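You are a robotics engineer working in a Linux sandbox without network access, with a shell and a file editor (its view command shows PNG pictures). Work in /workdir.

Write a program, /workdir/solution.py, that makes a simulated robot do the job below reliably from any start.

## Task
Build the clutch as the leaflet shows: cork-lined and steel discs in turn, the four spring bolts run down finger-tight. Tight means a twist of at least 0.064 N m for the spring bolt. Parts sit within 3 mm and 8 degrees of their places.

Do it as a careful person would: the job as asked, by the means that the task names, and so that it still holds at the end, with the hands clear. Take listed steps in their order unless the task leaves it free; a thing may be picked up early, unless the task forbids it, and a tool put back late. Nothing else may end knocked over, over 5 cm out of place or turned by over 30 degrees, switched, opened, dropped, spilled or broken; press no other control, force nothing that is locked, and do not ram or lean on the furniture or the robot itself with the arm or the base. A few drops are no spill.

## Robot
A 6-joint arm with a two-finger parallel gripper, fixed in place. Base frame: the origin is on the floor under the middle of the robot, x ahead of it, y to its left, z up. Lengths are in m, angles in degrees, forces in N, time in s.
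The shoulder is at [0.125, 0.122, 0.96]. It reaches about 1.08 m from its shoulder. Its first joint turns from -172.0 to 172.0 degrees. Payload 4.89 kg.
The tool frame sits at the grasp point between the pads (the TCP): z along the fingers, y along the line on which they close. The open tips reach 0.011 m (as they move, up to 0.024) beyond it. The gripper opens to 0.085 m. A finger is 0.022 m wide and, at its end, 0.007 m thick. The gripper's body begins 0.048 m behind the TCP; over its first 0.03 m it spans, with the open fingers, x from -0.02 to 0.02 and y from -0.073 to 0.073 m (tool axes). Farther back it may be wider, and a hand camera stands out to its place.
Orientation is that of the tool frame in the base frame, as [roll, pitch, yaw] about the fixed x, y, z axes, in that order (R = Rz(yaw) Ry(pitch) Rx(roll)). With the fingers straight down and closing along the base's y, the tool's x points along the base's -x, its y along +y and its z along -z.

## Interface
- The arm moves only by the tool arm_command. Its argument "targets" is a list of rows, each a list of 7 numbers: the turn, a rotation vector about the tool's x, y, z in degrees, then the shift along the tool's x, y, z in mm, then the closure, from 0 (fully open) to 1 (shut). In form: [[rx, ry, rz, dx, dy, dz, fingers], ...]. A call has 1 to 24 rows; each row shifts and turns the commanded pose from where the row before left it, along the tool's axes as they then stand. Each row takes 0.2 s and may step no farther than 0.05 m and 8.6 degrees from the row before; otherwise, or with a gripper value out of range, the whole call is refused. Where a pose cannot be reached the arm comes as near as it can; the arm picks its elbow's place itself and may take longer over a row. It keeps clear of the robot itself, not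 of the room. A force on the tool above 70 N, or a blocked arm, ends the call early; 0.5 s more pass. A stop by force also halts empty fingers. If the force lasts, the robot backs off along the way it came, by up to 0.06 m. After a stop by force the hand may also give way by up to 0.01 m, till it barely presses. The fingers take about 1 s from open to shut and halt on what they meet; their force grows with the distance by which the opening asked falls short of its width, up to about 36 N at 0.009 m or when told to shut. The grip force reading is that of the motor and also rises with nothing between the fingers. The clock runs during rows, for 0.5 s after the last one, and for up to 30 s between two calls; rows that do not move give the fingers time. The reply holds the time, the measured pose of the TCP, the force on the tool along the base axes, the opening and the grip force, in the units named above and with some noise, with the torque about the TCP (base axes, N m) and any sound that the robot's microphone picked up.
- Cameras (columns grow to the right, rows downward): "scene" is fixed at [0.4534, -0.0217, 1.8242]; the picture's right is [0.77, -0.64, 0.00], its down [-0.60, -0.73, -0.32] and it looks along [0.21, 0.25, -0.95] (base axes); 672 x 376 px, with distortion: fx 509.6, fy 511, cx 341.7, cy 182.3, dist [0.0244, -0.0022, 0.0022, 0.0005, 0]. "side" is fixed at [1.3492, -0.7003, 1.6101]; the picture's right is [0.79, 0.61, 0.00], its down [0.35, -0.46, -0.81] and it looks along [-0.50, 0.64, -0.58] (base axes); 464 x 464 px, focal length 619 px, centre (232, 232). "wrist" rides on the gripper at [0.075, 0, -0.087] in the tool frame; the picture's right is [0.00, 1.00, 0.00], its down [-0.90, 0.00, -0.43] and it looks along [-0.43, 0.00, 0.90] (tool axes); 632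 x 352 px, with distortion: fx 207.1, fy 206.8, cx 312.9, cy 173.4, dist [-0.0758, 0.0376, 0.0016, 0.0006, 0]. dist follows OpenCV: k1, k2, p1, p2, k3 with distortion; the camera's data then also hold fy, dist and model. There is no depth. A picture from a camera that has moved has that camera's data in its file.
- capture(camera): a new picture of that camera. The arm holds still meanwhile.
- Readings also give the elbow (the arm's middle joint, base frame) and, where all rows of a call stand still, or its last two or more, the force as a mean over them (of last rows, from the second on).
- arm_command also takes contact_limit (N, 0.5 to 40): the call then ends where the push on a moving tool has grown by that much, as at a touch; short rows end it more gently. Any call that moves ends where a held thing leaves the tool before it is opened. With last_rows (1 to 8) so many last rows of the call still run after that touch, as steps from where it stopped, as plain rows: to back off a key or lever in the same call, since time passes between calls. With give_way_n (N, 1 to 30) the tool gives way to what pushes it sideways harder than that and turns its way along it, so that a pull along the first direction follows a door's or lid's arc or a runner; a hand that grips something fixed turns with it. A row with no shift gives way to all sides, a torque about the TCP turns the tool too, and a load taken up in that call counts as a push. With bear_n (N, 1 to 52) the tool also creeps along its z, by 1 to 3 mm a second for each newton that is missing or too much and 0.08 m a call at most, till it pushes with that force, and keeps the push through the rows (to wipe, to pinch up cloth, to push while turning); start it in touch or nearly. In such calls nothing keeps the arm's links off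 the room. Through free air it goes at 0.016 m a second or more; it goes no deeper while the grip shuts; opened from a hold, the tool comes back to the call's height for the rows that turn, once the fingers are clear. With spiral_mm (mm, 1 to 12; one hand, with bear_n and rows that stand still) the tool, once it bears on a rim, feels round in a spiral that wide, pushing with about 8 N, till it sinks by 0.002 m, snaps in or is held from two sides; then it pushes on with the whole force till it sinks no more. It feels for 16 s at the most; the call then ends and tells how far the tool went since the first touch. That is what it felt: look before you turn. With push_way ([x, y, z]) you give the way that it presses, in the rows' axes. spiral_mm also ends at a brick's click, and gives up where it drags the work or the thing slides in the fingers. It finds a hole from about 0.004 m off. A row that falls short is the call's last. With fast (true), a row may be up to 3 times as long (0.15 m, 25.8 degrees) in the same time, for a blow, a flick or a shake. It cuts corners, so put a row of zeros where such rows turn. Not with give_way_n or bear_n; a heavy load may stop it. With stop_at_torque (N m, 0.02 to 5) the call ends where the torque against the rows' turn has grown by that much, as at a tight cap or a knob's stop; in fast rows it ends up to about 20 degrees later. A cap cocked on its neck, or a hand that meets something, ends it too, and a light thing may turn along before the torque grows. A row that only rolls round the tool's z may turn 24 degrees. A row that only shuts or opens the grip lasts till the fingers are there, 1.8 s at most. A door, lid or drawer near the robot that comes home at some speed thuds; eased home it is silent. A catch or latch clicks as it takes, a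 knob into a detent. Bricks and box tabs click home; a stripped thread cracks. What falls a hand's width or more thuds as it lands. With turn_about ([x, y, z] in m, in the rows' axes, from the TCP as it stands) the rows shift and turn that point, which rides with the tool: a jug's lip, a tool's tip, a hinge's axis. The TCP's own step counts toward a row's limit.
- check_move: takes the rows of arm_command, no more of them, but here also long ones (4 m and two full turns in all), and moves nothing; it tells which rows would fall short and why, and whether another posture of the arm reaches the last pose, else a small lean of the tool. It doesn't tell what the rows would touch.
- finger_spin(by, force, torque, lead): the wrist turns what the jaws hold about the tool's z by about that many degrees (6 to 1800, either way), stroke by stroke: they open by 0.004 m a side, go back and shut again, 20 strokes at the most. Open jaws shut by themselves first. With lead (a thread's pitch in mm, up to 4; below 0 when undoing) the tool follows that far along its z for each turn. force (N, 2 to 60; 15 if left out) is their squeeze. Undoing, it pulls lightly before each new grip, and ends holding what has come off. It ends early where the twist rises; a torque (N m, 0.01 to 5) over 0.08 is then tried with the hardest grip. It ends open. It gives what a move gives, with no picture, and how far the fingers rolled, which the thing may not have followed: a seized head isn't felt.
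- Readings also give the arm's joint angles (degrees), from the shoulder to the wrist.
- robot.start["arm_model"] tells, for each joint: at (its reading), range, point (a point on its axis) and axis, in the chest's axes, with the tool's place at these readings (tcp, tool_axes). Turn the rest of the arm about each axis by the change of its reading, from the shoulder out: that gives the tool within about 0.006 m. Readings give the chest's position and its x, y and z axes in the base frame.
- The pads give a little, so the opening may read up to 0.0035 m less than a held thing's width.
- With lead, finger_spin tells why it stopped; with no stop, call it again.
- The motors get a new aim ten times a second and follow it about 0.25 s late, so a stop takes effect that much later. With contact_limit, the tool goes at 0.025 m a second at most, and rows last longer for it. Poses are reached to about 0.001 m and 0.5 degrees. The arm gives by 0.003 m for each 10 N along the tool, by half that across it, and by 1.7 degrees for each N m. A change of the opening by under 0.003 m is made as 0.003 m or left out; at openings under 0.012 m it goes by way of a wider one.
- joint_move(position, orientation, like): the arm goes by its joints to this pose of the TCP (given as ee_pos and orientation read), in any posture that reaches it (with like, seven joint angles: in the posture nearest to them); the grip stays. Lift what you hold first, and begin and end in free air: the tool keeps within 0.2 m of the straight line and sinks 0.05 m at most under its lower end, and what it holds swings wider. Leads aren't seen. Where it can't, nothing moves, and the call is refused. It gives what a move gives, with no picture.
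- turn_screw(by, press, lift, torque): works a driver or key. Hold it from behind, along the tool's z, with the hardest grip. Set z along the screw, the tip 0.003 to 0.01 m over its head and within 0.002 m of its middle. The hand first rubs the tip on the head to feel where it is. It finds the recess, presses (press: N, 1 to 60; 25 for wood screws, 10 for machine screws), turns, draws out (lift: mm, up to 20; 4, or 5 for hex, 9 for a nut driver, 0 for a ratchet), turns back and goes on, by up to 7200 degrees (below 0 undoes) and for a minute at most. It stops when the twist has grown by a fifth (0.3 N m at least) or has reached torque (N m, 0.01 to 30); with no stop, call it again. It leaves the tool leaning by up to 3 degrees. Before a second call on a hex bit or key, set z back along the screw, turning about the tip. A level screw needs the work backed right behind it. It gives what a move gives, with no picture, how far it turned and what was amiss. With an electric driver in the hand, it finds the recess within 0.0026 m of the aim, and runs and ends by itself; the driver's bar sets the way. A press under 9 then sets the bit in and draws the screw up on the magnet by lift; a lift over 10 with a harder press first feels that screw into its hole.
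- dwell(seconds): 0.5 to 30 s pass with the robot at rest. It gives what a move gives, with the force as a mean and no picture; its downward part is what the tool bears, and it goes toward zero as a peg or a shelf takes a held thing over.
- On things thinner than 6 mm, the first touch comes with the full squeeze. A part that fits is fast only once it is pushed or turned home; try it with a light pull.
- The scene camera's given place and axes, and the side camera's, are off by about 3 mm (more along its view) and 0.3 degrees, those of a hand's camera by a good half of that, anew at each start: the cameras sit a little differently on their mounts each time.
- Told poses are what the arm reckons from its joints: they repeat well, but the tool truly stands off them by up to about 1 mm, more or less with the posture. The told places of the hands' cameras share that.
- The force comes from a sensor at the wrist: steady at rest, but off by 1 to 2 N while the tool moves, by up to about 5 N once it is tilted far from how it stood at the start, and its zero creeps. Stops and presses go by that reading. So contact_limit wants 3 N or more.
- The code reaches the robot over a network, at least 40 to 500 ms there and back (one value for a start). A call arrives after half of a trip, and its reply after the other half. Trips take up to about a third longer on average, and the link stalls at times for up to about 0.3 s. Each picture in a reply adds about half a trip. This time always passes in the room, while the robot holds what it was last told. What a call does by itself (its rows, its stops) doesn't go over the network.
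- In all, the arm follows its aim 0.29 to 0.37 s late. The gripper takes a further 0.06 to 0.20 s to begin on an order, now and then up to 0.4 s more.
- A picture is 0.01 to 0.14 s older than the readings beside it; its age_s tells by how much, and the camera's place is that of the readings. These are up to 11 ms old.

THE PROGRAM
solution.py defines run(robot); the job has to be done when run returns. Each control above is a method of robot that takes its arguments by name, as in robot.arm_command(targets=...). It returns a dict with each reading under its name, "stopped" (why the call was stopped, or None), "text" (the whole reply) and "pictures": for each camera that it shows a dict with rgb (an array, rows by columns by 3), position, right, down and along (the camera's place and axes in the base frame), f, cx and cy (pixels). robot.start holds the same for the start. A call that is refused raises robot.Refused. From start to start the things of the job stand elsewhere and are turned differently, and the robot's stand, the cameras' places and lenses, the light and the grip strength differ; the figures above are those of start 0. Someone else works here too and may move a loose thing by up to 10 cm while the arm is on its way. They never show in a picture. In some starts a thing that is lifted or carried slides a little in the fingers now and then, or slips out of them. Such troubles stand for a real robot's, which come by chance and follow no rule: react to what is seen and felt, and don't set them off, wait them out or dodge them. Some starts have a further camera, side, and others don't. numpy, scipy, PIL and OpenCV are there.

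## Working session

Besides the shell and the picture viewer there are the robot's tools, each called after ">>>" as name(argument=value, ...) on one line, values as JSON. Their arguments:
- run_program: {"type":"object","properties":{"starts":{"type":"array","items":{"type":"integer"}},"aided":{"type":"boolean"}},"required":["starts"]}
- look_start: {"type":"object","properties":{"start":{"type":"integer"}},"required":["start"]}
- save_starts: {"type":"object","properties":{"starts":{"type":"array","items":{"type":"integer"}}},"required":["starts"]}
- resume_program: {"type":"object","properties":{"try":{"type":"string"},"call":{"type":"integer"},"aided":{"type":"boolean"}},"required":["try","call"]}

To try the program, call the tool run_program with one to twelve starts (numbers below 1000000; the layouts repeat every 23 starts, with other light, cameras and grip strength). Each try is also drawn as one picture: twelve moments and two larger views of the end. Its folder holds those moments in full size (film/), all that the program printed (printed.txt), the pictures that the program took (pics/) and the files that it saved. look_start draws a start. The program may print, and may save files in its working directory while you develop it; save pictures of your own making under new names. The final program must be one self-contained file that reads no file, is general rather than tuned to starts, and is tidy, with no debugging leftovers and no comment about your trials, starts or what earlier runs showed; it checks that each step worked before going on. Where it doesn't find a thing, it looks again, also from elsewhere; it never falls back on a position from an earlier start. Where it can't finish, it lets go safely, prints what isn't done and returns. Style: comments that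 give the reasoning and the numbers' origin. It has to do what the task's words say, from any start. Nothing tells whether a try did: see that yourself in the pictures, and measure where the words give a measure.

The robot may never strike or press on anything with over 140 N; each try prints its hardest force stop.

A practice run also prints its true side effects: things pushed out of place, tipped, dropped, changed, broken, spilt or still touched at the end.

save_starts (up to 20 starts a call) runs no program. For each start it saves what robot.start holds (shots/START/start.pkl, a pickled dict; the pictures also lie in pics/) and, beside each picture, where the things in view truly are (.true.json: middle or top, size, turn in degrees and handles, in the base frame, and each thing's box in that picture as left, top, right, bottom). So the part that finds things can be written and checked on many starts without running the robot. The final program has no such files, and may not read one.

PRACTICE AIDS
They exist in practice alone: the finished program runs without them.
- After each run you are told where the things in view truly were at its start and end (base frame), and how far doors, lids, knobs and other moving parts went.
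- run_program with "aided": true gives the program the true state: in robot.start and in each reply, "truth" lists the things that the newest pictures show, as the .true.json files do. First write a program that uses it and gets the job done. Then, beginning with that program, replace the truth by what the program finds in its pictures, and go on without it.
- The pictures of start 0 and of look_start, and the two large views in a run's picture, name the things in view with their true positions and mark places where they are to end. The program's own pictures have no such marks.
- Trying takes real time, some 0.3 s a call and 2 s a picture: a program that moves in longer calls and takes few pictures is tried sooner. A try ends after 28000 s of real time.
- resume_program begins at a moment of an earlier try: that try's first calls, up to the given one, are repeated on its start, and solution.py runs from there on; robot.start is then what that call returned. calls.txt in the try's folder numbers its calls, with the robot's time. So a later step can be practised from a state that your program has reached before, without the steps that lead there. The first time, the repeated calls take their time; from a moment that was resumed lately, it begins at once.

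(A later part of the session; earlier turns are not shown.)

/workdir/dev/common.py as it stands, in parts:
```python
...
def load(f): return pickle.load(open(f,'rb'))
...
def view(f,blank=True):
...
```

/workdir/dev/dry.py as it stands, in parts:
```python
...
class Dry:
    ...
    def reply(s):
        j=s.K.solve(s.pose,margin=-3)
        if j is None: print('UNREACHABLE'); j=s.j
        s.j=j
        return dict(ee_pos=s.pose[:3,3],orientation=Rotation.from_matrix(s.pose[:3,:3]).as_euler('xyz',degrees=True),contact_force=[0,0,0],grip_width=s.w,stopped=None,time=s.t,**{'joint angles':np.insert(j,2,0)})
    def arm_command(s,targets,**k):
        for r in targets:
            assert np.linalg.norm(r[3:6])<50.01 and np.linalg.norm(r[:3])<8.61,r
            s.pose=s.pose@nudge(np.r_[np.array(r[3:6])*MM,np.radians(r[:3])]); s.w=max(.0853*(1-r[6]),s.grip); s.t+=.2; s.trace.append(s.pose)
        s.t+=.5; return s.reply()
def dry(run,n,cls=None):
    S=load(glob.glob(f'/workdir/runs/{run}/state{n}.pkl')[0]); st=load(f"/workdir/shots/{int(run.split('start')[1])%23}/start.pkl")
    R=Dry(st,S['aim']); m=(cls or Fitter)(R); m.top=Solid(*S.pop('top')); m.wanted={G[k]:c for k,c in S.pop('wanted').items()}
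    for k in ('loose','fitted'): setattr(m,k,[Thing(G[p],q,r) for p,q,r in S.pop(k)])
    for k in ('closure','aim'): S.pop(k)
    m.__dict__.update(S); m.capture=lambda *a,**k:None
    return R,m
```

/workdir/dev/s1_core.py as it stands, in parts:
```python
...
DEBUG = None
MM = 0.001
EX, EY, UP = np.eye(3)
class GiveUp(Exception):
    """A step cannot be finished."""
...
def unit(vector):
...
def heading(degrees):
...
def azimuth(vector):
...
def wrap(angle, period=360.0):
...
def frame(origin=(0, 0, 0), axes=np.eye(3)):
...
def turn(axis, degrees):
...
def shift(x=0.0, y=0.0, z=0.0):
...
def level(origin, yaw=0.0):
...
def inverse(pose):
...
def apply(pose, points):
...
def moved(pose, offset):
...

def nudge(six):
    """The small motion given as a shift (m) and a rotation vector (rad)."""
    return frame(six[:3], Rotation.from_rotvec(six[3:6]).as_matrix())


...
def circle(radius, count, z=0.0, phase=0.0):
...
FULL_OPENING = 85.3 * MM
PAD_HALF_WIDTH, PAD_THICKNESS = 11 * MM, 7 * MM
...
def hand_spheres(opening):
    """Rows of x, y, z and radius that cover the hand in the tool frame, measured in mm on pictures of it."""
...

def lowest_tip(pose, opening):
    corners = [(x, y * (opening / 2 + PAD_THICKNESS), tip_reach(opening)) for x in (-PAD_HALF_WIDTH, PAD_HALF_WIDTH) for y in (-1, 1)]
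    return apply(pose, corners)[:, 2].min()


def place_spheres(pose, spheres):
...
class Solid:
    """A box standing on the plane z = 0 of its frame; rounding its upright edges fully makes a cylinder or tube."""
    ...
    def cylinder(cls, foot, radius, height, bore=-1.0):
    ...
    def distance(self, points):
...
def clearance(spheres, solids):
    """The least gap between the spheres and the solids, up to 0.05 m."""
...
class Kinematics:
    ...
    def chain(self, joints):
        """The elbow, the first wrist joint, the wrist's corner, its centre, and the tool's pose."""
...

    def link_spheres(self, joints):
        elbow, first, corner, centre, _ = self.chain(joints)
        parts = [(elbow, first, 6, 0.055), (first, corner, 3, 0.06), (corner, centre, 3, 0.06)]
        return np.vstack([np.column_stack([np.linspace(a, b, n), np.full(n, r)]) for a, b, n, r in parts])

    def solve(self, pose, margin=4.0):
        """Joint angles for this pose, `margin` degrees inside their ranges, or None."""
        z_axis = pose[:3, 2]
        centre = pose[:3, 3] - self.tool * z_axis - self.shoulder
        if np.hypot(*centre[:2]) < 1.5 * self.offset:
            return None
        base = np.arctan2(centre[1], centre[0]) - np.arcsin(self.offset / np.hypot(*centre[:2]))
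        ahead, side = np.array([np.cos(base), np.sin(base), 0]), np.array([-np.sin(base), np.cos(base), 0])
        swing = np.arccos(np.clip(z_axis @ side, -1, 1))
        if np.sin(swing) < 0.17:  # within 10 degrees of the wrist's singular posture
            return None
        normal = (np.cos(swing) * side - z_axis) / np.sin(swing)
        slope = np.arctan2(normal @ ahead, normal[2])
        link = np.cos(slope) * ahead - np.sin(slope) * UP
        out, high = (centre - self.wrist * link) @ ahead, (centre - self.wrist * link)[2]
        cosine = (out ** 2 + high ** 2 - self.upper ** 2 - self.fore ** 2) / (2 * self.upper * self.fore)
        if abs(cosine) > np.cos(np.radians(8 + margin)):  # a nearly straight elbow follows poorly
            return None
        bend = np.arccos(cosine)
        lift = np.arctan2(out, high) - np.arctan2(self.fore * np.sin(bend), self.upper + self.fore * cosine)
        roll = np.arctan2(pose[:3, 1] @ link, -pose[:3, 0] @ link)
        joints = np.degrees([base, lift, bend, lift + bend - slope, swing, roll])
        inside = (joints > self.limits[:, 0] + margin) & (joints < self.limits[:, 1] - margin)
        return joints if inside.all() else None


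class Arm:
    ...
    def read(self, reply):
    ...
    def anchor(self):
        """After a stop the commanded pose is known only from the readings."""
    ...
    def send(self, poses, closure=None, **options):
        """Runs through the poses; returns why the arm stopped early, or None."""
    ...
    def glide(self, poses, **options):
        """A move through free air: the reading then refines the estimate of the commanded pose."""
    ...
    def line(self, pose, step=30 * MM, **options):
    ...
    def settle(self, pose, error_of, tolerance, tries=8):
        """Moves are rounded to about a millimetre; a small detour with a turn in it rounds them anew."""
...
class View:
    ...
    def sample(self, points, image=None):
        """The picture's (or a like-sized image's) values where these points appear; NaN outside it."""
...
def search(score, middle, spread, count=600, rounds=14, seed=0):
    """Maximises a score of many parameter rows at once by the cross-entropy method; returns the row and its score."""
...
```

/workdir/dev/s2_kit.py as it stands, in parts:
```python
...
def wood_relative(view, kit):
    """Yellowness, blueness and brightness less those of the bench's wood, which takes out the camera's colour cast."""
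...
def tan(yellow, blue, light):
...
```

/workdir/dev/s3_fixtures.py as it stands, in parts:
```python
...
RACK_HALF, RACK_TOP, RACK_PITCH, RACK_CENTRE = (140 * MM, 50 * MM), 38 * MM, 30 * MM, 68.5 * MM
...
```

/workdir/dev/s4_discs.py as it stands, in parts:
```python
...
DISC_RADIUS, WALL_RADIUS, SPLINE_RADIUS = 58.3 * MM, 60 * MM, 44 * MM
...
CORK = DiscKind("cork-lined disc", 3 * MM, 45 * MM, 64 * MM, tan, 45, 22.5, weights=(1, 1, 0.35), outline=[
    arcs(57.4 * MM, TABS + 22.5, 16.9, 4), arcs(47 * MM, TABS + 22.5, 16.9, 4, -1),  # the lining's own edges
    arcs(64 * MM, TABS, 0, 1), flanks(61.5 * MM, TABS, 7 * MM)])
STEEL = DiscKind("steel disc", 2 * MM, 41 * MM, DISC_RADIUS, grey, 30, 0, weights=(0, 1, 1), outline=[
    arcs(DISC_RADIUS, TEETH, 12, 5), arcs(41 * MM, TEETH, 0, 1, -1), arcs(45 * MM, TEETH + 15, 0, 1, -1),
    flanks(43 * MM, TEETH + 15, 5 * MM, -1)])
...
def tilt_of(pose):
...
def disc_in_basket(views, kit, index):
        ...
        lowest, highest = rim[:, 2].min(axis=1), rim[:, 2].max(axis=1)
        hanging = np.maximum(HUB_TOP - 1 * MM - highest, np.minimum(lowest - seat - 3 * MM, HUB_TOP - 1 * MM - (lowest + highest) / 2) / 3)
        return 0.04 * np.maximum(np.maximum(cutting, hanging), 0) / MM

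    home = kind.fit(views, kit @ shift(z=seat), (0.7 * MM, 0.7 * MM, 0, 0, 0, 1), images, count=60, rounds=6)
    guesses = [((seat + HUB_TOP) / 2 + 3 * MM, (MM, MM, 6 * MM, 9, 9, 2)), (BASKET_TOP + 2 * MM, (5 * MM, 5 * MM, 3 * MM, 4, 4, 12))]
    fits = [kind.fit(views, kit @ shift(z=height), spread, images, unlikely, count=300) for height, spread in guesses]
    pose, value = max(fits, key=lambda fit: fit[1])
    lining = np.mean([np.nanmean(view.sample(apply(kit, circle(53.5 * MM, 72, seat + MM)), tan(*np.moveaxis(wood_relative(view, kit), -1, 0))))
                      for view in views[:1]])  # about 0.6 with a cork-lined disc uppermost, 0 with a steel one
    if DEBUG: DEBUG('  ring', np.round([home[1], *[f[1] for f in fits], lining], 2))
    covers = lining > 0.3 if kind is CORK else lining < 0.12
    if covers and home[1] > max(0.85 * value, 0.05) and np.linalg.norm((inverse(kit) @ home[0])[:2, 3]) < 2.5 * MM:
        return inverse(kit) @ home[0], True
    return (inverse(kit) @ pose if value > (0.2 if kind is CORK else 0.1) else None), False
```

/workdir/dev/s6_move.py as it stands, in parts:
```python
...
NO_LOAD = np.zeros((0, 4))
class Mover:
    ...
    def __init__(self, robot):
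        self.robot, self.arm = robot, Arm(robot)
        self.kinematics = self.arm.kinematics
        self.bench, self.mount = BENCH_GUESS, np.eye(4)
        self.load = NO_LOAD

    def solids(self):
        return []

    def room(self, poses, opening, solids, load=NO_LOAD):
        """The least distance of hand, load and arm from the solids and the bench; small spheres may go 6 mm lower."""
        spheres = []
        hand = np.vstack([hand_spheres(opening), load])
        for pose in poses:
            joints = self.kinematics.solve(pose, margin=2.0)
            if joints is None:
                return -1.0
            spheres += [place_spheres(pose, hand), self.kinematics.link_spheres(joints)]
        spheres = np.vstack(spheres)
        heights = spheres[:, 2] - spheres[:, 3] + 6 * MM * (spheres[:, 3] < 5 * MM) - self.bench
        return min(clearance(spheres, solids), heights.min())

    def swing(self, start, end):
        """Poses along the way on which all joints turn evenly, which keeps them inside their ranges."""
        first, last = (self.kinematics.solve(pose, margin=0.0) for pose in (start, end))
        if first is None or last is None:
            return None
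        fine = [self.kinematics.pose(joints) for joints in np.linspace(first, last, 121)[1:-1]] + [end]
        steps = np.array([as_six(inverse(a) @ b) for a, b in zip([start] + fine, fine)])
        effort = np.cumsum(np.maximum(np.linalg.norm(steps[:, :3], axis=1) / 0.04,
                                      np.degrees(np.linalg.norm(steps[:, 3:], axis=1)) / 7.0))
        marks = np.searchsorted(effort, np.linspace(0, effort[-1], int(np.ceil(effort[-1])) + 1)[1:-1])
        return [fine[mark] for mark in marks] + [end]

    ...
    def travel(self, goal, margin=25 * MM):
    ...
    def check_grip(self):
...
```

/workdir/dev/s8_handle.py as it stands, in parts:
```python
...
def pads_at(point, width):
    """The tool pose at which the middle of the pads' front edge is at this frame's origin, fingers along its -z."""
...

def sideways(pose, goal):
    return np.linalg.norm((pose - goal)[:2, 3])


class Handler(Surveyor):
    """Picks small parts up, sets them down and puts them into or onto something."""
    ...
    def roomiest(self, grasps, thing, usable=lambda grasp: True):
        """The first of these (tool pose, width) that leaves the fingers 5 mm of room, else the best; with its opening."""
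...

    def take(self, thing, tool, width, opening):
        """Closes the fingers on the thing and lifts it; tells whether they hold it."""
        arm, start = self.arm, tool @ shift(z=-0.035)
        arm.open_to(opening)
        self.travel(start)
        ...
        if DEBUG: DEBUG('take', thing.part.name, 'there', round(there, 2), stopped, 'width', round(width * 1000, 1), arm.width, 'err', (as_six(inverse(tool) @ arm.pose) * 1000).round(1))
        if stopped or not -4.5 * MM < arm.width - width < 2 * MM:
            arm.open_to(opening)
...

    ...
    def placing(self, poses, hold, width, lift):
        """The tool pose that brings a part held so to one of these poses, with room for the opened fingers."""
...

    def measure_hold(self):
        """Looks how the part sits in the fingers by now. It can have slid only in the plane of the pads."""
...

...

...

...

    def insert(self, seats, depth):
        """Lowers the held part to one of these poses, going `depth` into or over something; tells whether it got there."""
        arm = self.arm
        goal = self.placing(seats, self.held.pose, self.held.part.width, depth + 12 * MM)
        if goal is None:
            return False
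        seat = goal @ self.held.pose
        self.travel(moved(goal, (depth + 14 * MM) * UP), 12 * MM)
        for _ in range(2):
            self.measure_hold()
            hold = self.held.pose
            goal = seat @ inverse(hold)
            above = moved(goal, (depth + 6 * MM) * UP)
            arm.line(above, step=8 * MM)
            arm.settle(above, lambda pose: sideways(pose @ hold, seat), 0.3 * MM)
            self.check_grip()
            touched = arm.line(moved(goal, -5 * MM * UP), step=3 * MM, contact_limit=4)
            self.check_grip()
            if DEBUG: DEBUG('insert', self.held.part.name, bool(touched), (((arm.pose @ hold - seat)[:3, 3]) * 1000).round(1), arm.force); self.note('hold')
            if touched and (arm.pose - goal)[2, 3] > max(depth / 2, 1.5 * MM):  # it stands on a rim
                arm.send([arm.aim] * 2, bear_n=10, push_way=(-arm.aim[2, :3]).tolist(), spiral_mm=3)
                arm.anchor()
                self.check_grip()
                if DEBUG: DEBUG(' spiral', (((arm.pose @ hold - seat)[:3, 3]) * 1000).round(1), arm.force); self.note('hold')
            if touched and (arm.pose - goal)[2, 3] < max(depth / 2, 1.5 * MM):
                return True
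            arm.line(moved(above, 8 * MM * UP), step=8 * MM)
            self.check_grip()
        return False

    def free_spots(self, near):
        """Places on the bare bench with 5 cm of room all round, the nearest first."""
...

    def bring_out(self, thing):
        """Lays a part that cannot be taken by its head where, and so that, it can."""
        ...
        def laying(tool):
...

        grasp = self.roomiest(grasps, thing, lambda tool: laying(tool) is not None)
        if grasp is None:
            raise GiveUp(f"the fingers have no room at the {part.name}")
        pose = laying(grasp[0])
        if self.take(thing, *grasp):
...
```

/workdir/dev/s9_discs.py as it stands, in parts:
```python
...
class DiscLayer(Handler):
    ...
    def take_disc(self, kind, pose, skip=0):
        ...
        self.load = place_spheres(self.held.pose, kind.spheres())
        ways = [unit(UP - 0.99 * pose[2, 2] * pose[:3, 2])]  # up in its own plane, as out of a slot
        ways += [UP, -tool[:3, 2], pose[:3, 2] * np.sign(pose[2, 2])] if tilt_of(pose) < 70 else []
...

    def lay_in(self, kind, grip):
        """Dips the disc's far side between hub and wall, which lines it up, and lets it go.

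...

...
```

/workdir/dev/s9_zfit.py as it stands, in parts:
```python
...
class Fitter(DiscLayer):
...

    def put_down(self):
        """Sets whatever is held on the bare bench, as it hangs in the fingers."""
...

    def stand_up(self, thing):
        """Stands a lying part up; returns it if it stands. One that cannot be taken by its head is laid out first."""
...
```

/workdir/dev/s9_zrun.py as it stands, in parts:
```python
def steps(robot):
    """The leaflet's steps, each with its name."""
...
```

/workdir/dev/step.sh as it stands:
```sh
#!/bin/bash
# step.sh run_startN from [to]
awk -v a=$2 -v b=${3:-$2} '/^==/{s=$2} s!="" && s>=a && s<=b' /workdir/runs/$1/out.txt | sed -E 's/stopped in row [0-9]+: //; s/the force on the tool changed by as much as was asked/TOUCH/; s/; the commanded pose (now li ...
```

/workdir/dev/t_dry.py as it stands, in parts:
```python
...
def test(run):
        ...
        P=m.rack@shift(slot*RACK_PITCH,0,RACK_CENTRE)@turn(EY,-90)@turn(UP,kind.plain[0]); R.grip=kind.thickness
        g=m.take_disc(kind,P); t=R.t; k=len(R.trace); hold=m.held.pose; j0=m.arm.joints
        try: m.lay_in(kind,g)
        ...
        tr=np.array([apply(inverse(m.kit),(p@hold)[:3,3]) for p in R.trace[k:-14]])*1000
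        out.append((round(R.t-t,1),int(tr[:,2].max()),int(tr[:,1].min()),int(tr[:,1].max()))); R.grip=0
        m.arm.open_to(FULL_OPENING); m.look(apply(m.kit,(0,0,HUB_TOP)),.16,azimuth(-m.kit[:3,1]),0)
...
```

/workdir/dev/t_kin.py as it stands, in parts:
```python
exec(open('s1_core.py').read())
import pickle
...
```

```bash
cd /workdir/dev; python3 - <<'E'
from dry import *
R,m=dry('035_start5',6); K=m.kinematics
def selfclear(j,op):
    elbow,first,corner,centre,pose=K.chain(j); H=place_spheres(pose,hand_spheres(op))
    A=np.column_stack([np.linspace(elbow,first,20),np.full(20,.05)])
    return (np.linalg.norm(H[:,None,:3]-A[:,:3],axis=-1)-H[:,None,3]-A[:,3]).min()
for op in (.013,.052,.085): print(op,selfclear([43.7,62.7,46,55.5,154.2,56.2],op),selfclear([41.1,62.9,54.7,67.7,156.3,52.5],op))
for j5 in range(90,160,10): print(j5,[round(1000*min(selfclear([0,40,80,j4,j5,j6],.085) for j6 in range(-170,171,20))) for j4 in range(-60,271,30)])
E
for d in ../runs/035*; do awk '/joint angles/{match($0,/joint angles: \[[^]]*\]/); split(substr($0,RSTART+15,RLENGTH-16),j,", "); if (j[6]+0>m) m=j[6]+0; if (j[6]+0>135) n++} END{print m,n}' $d/calls.log; done; ./step.sh 035_start11 1 5 110 | grep -v ring
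```

```text
0.013 0.01595646518785586 0.012875565569561959
0.052 0.006860827531748832 0.003874182208573114
0.085 -0.0006223638607204124 -0.0034947032846154857
90 [7, -22, 8, 57, 76, 76, 76, 76, 76, 68, 51, 43]
100 [-18, -44, -10, 38, 69, 71, 71, 71, 71, 68, 52, 41]
110 [-43, -61, -22, 21, 49, 50, 50, 50, 50, 50, 50, 32]
120 [-66, -65, -38, 5, 29, 29, 29, 29, 29, 29, 29, 9]
130 [-56, -64, -46, -9, 9, 9, 9, 9, 9, 9, 9, -13]
140 [-65, -65, -52, -21, -9, -9, -9, -9, -9, -9, -12, -32]
150 [-65, -61, -57, -32, -28, -28, -28, -28, -28, -28, -30, -50]
117.2 
125.2 
172.1 9
== 1 steel disc 2 of the pack 30 175 31
rack 4 0.34 [ 0. -0.5 1.8 0.1 -0.2 -0.3]
take True -1.0 0.002 [ 0.2 0.1 -0.4]
dip 120 1.0
see False [-0.7 -0.6 49.7] 12 -41
press -41 3.8
see False [ 1.1 2.7 53.4] 13 -114
press -114 -0.2
see True [-0.6 0.4 38.5] 0 -180
 T [-0.1 -0.2 38.1] 0 118
== 2 cork-lined disc 3 of the pack 37 267 36
rack -3 0.32 [ 0.2 -0. -0.4 0.2 -0.1 -0.3]
take True -1.0 0.0032 [ 0.1 -0.1 -0.3]
dip 158 0.7
see False [-0.4 0.2 56.7] 16 -23
press -23 -0.9
see True [ 0.6 -0.4 41. ] 0 -180
 T [ 0.6 -0.9 41.1] 0 135
== 3 steel disc 4 of the pack 42 338 40
rack 3 0.34 [-0. 0. 0.9 0.1 0.1 -1.5]
take True -1.0 0.002 [-0.2 0.2 0.2]
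dip 120 0.3
see True [-0.1 -0.3 43.5] 0 -180
== 4 cork-lined disc 5 of the pack 45 383 43
rack -2 0.32 [ 0.1 0.2 -0.8 0.2 -0.1 -0.1]
take True -1.0 0.0032 [-0.3 0.4 -0.9]
dip 158 0.4
see True [-0.1 -0.2 46. ] 0 -180
 T [-0.8 -0.9 46.1] 0 135
== 5 steel disc 6 of the pack 48 429 45
rack 2 0.33 [-0.3 0. 0.6 0.3 0. 0.9]
take True -1.0 0.002 [-0.4 -0.3 -0.4]
LOST
see False [ 8.6 -0.1 72.6] 10 177
press 177 -0.3
see False [ 8.5 0.4 72.9] 9 -179
press -179 -0.9
see False [ 8.9 0.4 72.7] 11 -174
press -174 -1.2
see False [ 8.5 -0.3 72.7] 10 172
press 172 -0.4
see False [ 8.8 0.2 72.4] 10 -172
press -172 -0.9
see False [ 8.5 -0.3 72.5] 10 174
press 174 -0.5
see False [ 8.9 -0.1 72.4] 9 175
press 175 -1.4
see False [ 8.7 -0.2 72.5] 10 176
press 176 -0.3
see False [ 8.8 0. 72.9] 11 -178
press -178 -0.7
take False -0.79 0.0 [ 0.1 -0.2 4.7]
rack 2 0.08 [ 0.2 7.5 -3.5 -1.6 0.1 13.9]
stray [ 0.18 0.16 -0.06]
 close 0.01 [-561.7 -1.7 128.3] 69
stray [0.15 0.18 0.09 0.1 0.07 0.18]
 close -0.05 [ 94.6 -251.8 128.3] 60
stray [-0.03 0.07 -0.01 0.12 0.01 0.03]
END GiveUp('a steel disc has gone astray and is not to be found') 
```

View /workdir/runs/035_start11/film.png

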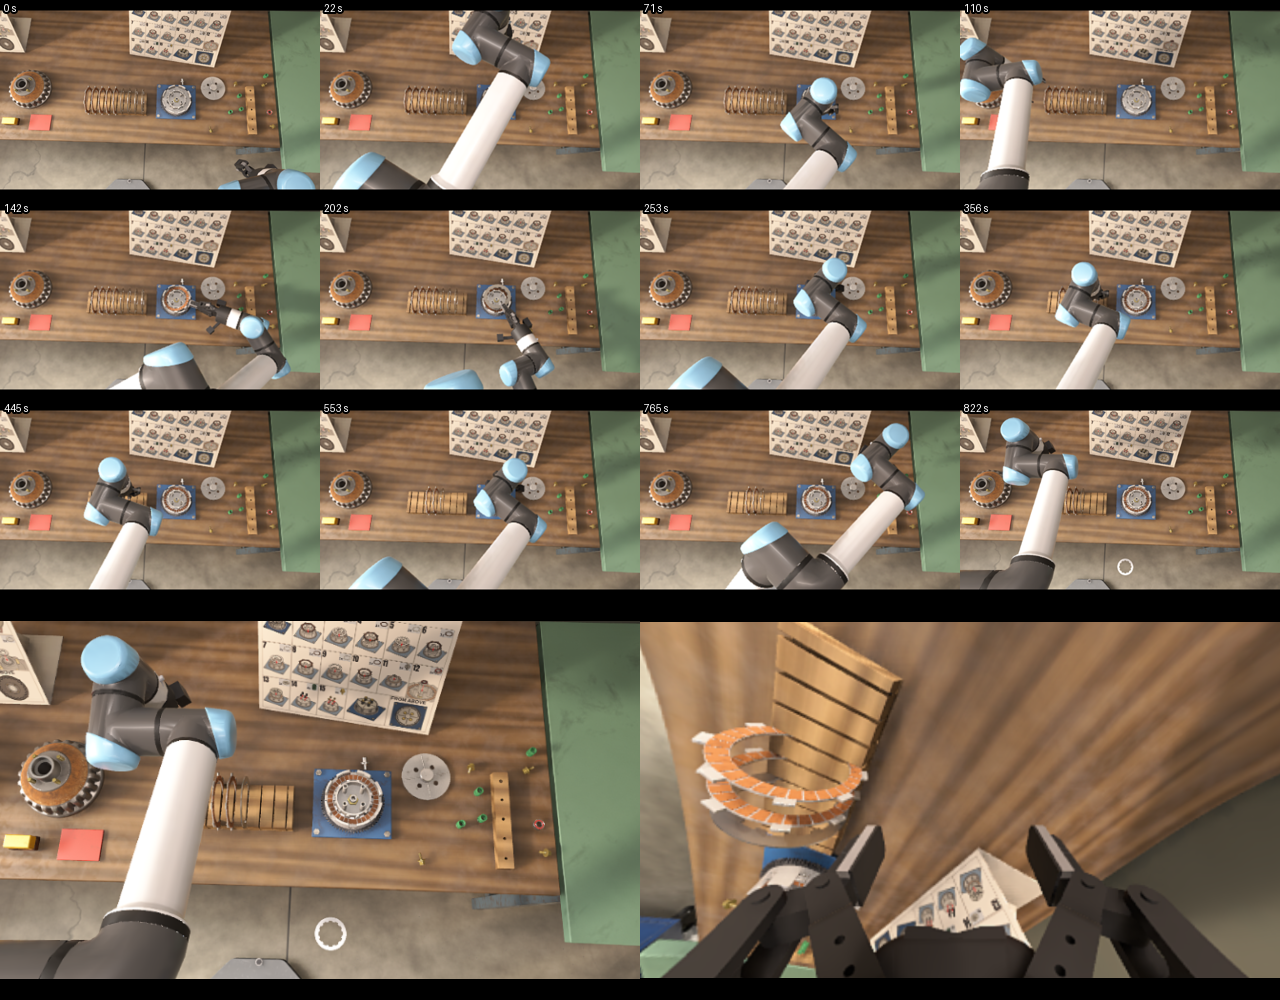

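```bash
cd /workdir/dev; cat > kl.py <<'E'
# kl.py run_startN tag [from] [n]: calls in the kit frame
from common import *
import re
d='/workdir/runs/'+sys.argv[1]; kit=load(sorted(glob.glob(d+'/c*.pkl'))[-1])['kit']; K=inverse(kit)
L=[l for l in open(d+'/calls.log') if l.split()[1]==sys.argv[2]]; a=int(sys.argv[3]) if len(sys.argv)>3 else 0
for i,l in list(enumerate(L))[a:][:int(sys.argv[4]) if len(sys.argv)>4 else 99]:
    g=lambda k:json.loads(re.search(k+r': (\[[^\]]*\]|[-0-9.]+)',l).group(1))
    R=K[:3,:3]@Rotation.from_euler('xyz',g('orientation'),degrees=True).as_matrix()
    tail=' '.join(re.findall(r'(stopped[^;]*|heard[^;]*)',l)).replace('the force on the tool changed by as much as was asked','TOUCH').strip()
    print(i,l.split('|')[0].replace('arm_command','').replace(sys.argv[2],'').replace("'contact_limit': ",'cl'),(apply(K,g('ee_pos'))*1000).round().astype(int),R[:,2].round(2),np.round(g('contact_force')).astype(int),g('grip_width'),tail[:70])
E
python3 kl.py 035_start11 s5 4 9; grep -h "left the tool" ../runs/0[0-2]*/calls.log 2>/dev/null | wc -l
```

```text
4 447.1   {cl4} rows 6  [-210  -19  138] [ 0.  0. -1.] [-1  0  0] 0.0156 
5 448.8   {} rows 1  [-210  -19  138] [-0.  0. -1.] [-1  0  1] 0.002 
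6 451.3   {cl15} rows 5  [-210  -19  182] [ 0.  0. -1.] [0 0 0] 0.0 stopped in row 5: the held thing left the tool
7 453.4   {cl15} rows 3  [-210  -19  212] [ 0.  0. -1.] [-1  0  0] 0.0 heard: thud
8 455.7   {} rows 1  [-210  -19  212] [ 0.  0. -1.] [-1  0  0] 0.0852 
9 458.3   {} rows 8  [  0  52 116] [ 0.   -0.24 -0.97] [-1  0  1] 0.0852 
10 463.2   {} rows 15  [-19  -1 142] [-0.2   0.   -0.98] [0 0 0] 0.0852 
11 466.5   {} rows 1  [-19  -1 142] [-0.2   0.   -0.98] [0 0 0] 0.0177 
12 470.5   {} rows 15  [-66   3 112] [ 0.  0. -1.] [-1  0  0] 0.0177 
3
```

```bash
cd /workdir/dev
python3 - <<'E'
s=open('s1_core.py').read()
old=s[s.index("    def link_spheres(self"):s.index("    def solve(self")]
new='''    def link_spheres(self, joints):
        """Spheres that cover the forearm (the first six) and the wrist."""
        elbow, first, corner, centre, _ = self.chain(joints)
        parts = [(elbow, first, 6, 0.055), (first, corner, 3, 0.06), (corner, centre, 3, 0.06)]
        return np.vstack([np.column_stack([np.linspace(a, b, n), np.full(n, r)]) for a, b, n, r in parts])

'''
s=s.replace(old,new)
s=s.replace('''def lowest_tip(pose''','''OPEN_HAND = hand_spheres(FULL_OPENING)[hand_spheres(FULL_OPENING)[:, 3] > 5 * MM]


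def lowest_tip(pose''')
open('s1_core.py','w').write(s)

s=open('s6_move.py').read()
s=s.replace("""        self.load = NO_LOAD

    def solids""","""        self.load = NO_LOAD
        self.pedestal = Solid.cylinder(self.kinematics.shoulder * (1, 1, 0), 0.2, self.kinematics.shoulder[2] + 0.1)

    def solids""")
old=s[s.index("    def room(self"):s.index("    def swing(self")]
new='''    def room(self, poses, opening, solids, load=NO_LOAD):
        """The least distance of hand, load and arm from the solids and the bench; small spheres may go 6 mm lower.

        Poses out of reach have no room, nor have those at which the opened hand would come near the arm itself.
        """
        spheres = []
        hand = np.vstack([hand_spheres(opening), load])
        for pose in poses:
            joints = self.kinematics.solve(pose, margin=2.0)
            if joints is None:
                return -1.0
            links, wide = self.kinematics.link_spheres(joints), place_spheres(pose, OPEN_HAND)
            apart = np.linalg.norm(wide[:, None, :3] - links[:6, :3], axis=-1) - wide[:, 3:] - links[:6, 3]
            if min(apart.min(), (self.pedestal.distance(wide[:, :3]) - wide[:, 3]).min()) < 0.025:
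                return -1.0
            spheres += [place_spheres(pose, hand), links]
        spheres = np.vstack(spheres)
        heights = spheres[:, 2] - spheres[:, 3] + 6 * MM * (spheres[:, 3] < 5 * MM) - self.bench
        return min(clearance(spheres, solids), heights.min())

'''
s=s.replace(old,new)
open('s6_move.py','w').write(s)

s=open('s4_discs.py').read()
old=s[s.index("    lining = np.mean("):s.index("TRAILER") if "TRAILER" in s else len(s)]
new='''    linings = [tan(*np.moveaxis(wood_relative(view, kit), -1, 0)) for view in views]

    def right_colour(pose):
        """Cork shows as about 0.6 and steel as 0, which tells this disc from the one under it."""
        lining = np.nanmean([view.sample(apply(pose, circle(53.5 * MM, 72, MM)), image) for view, image in zip(views[:1], linings)])
        if DEBUG: DEBUG('  ring', np.round([home[1], *[f[1] for f in fits], lining], 2))
        return lining > 0.25 if kind is CORK else lining < 0.15

    if home[1] > max(0.85 * value, 0.05) and sideways(home[0], kit) < 2.5 * MM and right_colour(kit @ shift(z=seat)):
        return inverse(kit) @ home[0], True
    return (inverse(kit) @ pose if value > (0.17 if kind is CORK else 0.1) and right_colour(pose) else None), False
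'''
s=s.replace(old,new)
s=s.replace("""    linings = [tan(*np.moveaxis(wood_relative(view, kit), -1, 0)) for view in views]
""","""    cork = tan(*np.moveaxis(wood_relative(views[0], kit), -1, 0))
""").replace("np.nanmean([view.sample(apply(pose, circle(53.5 * MM, 72, MM)), image) for view, image in zip(views[:1], linings)])","np.nanmean(views[0].sample(apply(pose, circle(53.5 * MM, 72, MM)), cork))")
open('s4_discs.py','w').write(s)

s=open('s8_handle.py').read()
s=s.replace('''def sideways(pose, goal):
    return np.linalg.norm((pose - goal)[:2, 3])


''','')
s=s[:s.index("    def measure_hold(self")]+'''    def insert(self, seats, depth):
        """Lowers the held part to one of these poses, going `depth` into or over something; tells whether it got there.

        A part that has slid a little in the fingers touches down early, and the spiral finds a hole that it misses.
        """
        arm, hold = self.arm, self.held.pose
        goal = self.placing(seats, hold, self.held.part.width, depth + 12 * MM)
        if goal is None:
            return False
        above, enough = moved(goal, (depth + 9 * MM) * UP), max(depth / 2, 1.5 * MM)
        self.travel(moved(above, 5 * MM * UP), 12 * MM)
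        arm.line(above)
        arm.settle(above, lambda pose: sideways(pose @ hold, goal @ hold), 0.3 * MM)
        self.check_grip()
        touched = arm.line(moved(goal, -5 * MM * UP), step=3 * MM, contact_limit=4)
        self.check_grip()
        if DEBUG: DEBUG('insert', self.held.part.name, bool(touched), ((((arm.pose - goal) @ hold)[:3, 3]) * 1000).round(1), arm.force)
        if touched and (arm.pose - goal)[2, 3] > enough:
            arm.send([arm.aim] * 2, bear_n=10, push_way=(-arm.aim[2, :3]).tolist(), spiral_mm=3)
            arm.anchor()
            self.check_grip()
            if DEBUG: DEBUG(' spiral', ((((arm.pose - goal) @ hold)[:3, 3]) * 1000).round(1), arm.force)
        if touched and (arm.pose - goal)[2, 3] < enough:
            return True
        arm.line(moved(arm.aim, (above - arm.aim)[2, 3] * UP + 8 * MM * UP), step=8 * MM)
        self.check_grip()
        return False

'''+s[s.index("    def free_spots(self"):]
s=s.replace("""    def take(self, thing, tool, width, opening):
        \"\"\"Closes the fingers on the thing and lifts it; tells whether they hold it.\"\"\"""","""    def take(self, thing, tool, width, opening, slack=4.5 * MM):
        \"\"\"Closes the fingers on the thing and lifts it; tells whether they hold it, at most `slack` under its width.\"\"\"""").replace("not -4.5 * MM < arm.width - width","not -slack < arm.width - width")
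f=open('s9_zfit.py').read()
pd=f[f.index("    def put_down(self)"):f.index("    def stand_up(self")]
f=f.replace(pd,"")
f=f.replace("""        if grasp is None:
            self.bring_out(thing)
        elif""","""        if grasp is None:
            self.haul(thing)
        elif""")
open('s9_zfit.py','w').write(f)
haul='''    def haul(self, thing):
        """Moves a part out of a tight or distant place, taken from any side on which the fingers have room."""
        part, points = thing.part, apply(thing.pose, thing.part.surface)
        low, high, _ = part.steps[np.argmax(part.steps[:, 2])]
        widest, floor, grasps = apply(thing.pose, (0, 0, (low + high) / 2)), points[:, 2].min(), []
        for lean, yaw, aside, higher in itertools.product((0, 15, 30, 45), range(0, 360, 15), (0, 6, -6), (1.5, 4)):
            across = (points - widest) @ heading(yaw + 90)
            tips = widest * (1, 1, 0) + heading(yaw + 90) * (across.max() + across.min()) / 2 + aside * MM * heading(yaw)
            tips[2] = floor + higher * MM + PAD_HALF_WIDTH * np.sin(np.radians(lean)) + (part.grip / 2 if thing.upright else 0)
            askew = abs(wrap(yaw - azimuth(thing.pose[:3, 2]), 180)) * (not thing.upright)
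            tool = pads_at(level(tips, yaw) @ turn(EY, -lean), np.ptp(across))
            grasps.append((askew + lean / 2 + 2 * abs(aside) + 4 * higher, tool, np.ptp(across)))
        grasp = self.roomiest([entry[1:] for entry in sorted(grasps, key=lambda entry: entry[0]) if entry[2] < 0.07], thing)
        if grasp is None:
            raise GiveUp(f"the fingers have no room at the {part.name}")
        if DEBUG: DEBUG('haul', np.round(self.kit[:3, :3].T @ grasp[0][:3, 2], 2))
        if self.take(thing, *grasp, slack=grasp[1] - 4 * MM):  # closing, the pads may turn it
            self.put_down()

'''
s=s.replace("    def bring_out(self, thing):",pd+haul+"    def bring_out(self, thing):")
s=s.replace("""        if grasp is None:
            raise GiveUp(f"the fingers have no room at the {part.name}")
        pose = laying(grasp[0])""","""        if grasp is None:
            return self.haul(thing)
        pose = laying(grasp[0])""")
open('s8_handle.py','w').write(s)
s=open('s1_core.py').read()
s=s.replace('''def nudge(six):''','''def sideways(pose, goal):
    return np.linalg.norm((pose - goal)[:2, 3])


def nudge(six):''')
open('s1_core.py','w').write(s)

s=open('s9_discs.py').read()
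old=s[s.index("        ways = [unit(UP - 0.99"):s.index("    def lay_in(self")]
new='''        self.lift_disc(pose)
        return grip

    def lift_disc(self, pose):
        """Lifts the disc by the freest way. A steel one is tipped over at once: should it drop upright, it would roll."""
        arm, axis = self.arm, pose[:3, 2] * np.sign(pose[2, 2])
        spheres, solids = place_spheres(arm.pose, self.load), self.solids()
        ways = [unit(UP - 0.99 * axis[2] * axis)]  # up in its own plane, as out of a slot
        ways += [UP, -arm.pose[:3, 2], axis] if tilt_of(pose) < 70 else []
        way = max(ways, key=lambda way: 2 * MM * way[2] + sum(
            min(clearance(spheres + np.r_[way * far, 0], solids), 5 * MM) for far in (0.015, 0.03, 0.045)))
        tipping = []
        if self.held.part is STEEL and tilt_of(pose) > 80:
            out = moved(arm.aim, (self.bench + RACK_TOP + 4 * MM + DISC_RADIUS - pose[2, 3]) * UP)
            edge = frame((*pose[:2, 3], self.bench + RACK_TOP + 4 * MM), self.rack[:3, :3])
            tipping = [moved(edge @ turn(EY, angle) @ inverse(edge) @ out, angle / 5 * MM * UP) for angle in np.arange(0, 43, 8.4)]
        if tipping and self.room(tipping[1:], arm.width, solids, self.load) > 1 * MM:
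            stopped = arm.line(moved(tipping[0], -8 * MM * UP), step=10 * MM, contact_limit=15)
            self.check_grip()
            arm.glide([] if stopped else tipping)
        else:
            arm.line(moved(arm.aim, 0.045 * way), step=10 * MM, contact_limit=15)
        self.check_grip()

'''
s=s.replace(old,new)
open('s9_discs.py','w').write(s)
E
sed -i 's/^def dry(run,n,cls=None):/def dry(run,n,cls=None):/' dry.py; sed -i 's/g=m.take_disc(kind,P); t=R.t; k=len(R.trace);/g=m.take_disc(kind,P); t=R.t; k=len(R.trace); tl=round(tilt_of(R.pose@m.held.pose));/; s/out.append((round(R.t-t,1),/out.append((tl,round(m.arm.joints[4]),/' t_dry.py; time python3 t_dry.py 035_start0 035_start5 034_start9 035_start11
```

```text
035_start0 [(90, 16, 213, -22, 39), (48, 38, 104, -22, 0), (90, 16, 212, -22, 36), (48, 38, 103, -22, 0), (90, 16, 210, -22, 33), (48, 38, 104, -22, 0), (90, 16, 210, -22, 30), (48, 38, 103, -22, 0), (90, 16, 124, -22, 27)]
035_start5 [(90, 34, 215, -35, 0), (48, 29, 103, -17, 0), (90, 34, 215, -38, 0), (48, 29, 103, -16, 0), (90, 34, 215, -40, 0), (48, 29, 103, -16, 0), (90, 34, 213, -42, 0), (48, 29, 103, -16, 0), (90, 34, 124, -43, 0)]
034_start9 [(90, 37, 220, -36, 0), (48, 32, 103, -22, 0), (90, 37, 215, -38, 0), (48, 32, 104, -22, 0), (90, 37, 215, -41, 0), (48, 32, 104, -22, 0), (90, 37, 214, -43, 0), (48, 32, 104, -21, 0), (90, 37, 124, -44, 0)]
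035_start11 [(90, 42, 215, -25, 0), (48, 37, 103, -19, 0), (90, 42, 215, -28, 0), (48, 37, 103, -19, 0), (90, 42, 214, -30, 0), (48, 37, 104, -19, 0), (90, 42, 215, -32, 0), (48, 37, 104, -19, 0), (90, 42, 123, -34, 0)]
real	0m30.918s
user	0m30.515s
sys	0m0.395s
```

```bash
cd /workdir; ls dev; wc -l dev/s*.py
```

```text
build.sh
calls.py
cam.py
common.py
dry.py
kin.py
kl.py
lib0.py
m1.py
m2.py
m3.py
m4.py
m5.py
out.sh
s1_core.py
s2_kit.py
s3_fixtures.py
s4_discs.py
s5_parts.py
s6_move.py
s7_survey.py
s8_handle.py
s9_discs.py
s9_zfit.py
s9_zrun.py
show.py
step.sh
sum.sh
t_a.py
t_cal.py
t_cand.py
t_col.py
t_col2.py
t_dims.py
t_dry.py
t_dry2.py
t_fit.py
t_fix.py
t_kin.py
t_leaf.py
t_parts.py
t_rack.py
t_ring.py
t_seat.py
t_where.py
truth.py
x_all.py
x_base.py
x_close.py
x_disc.py
x_drop.py
x_r1.py
x_small.py
x_survey.py
x_t.py
   439 dev/s1_core.py
   161 dev/s2_kit.py
    82 dev/s3_fixtures.py
   167 dev/s4_discs.py
   129 dev/s5_parts.py
   149 dev/s6_move.py
   158 dev/s7_survey.py
   255 dev/s8_handle.py
   255 dev/s9_discs.py
   193 dev/s9_zfit.py
    11 dev/s9_zrun.py
    15 dev/show.py
  2014 total
```

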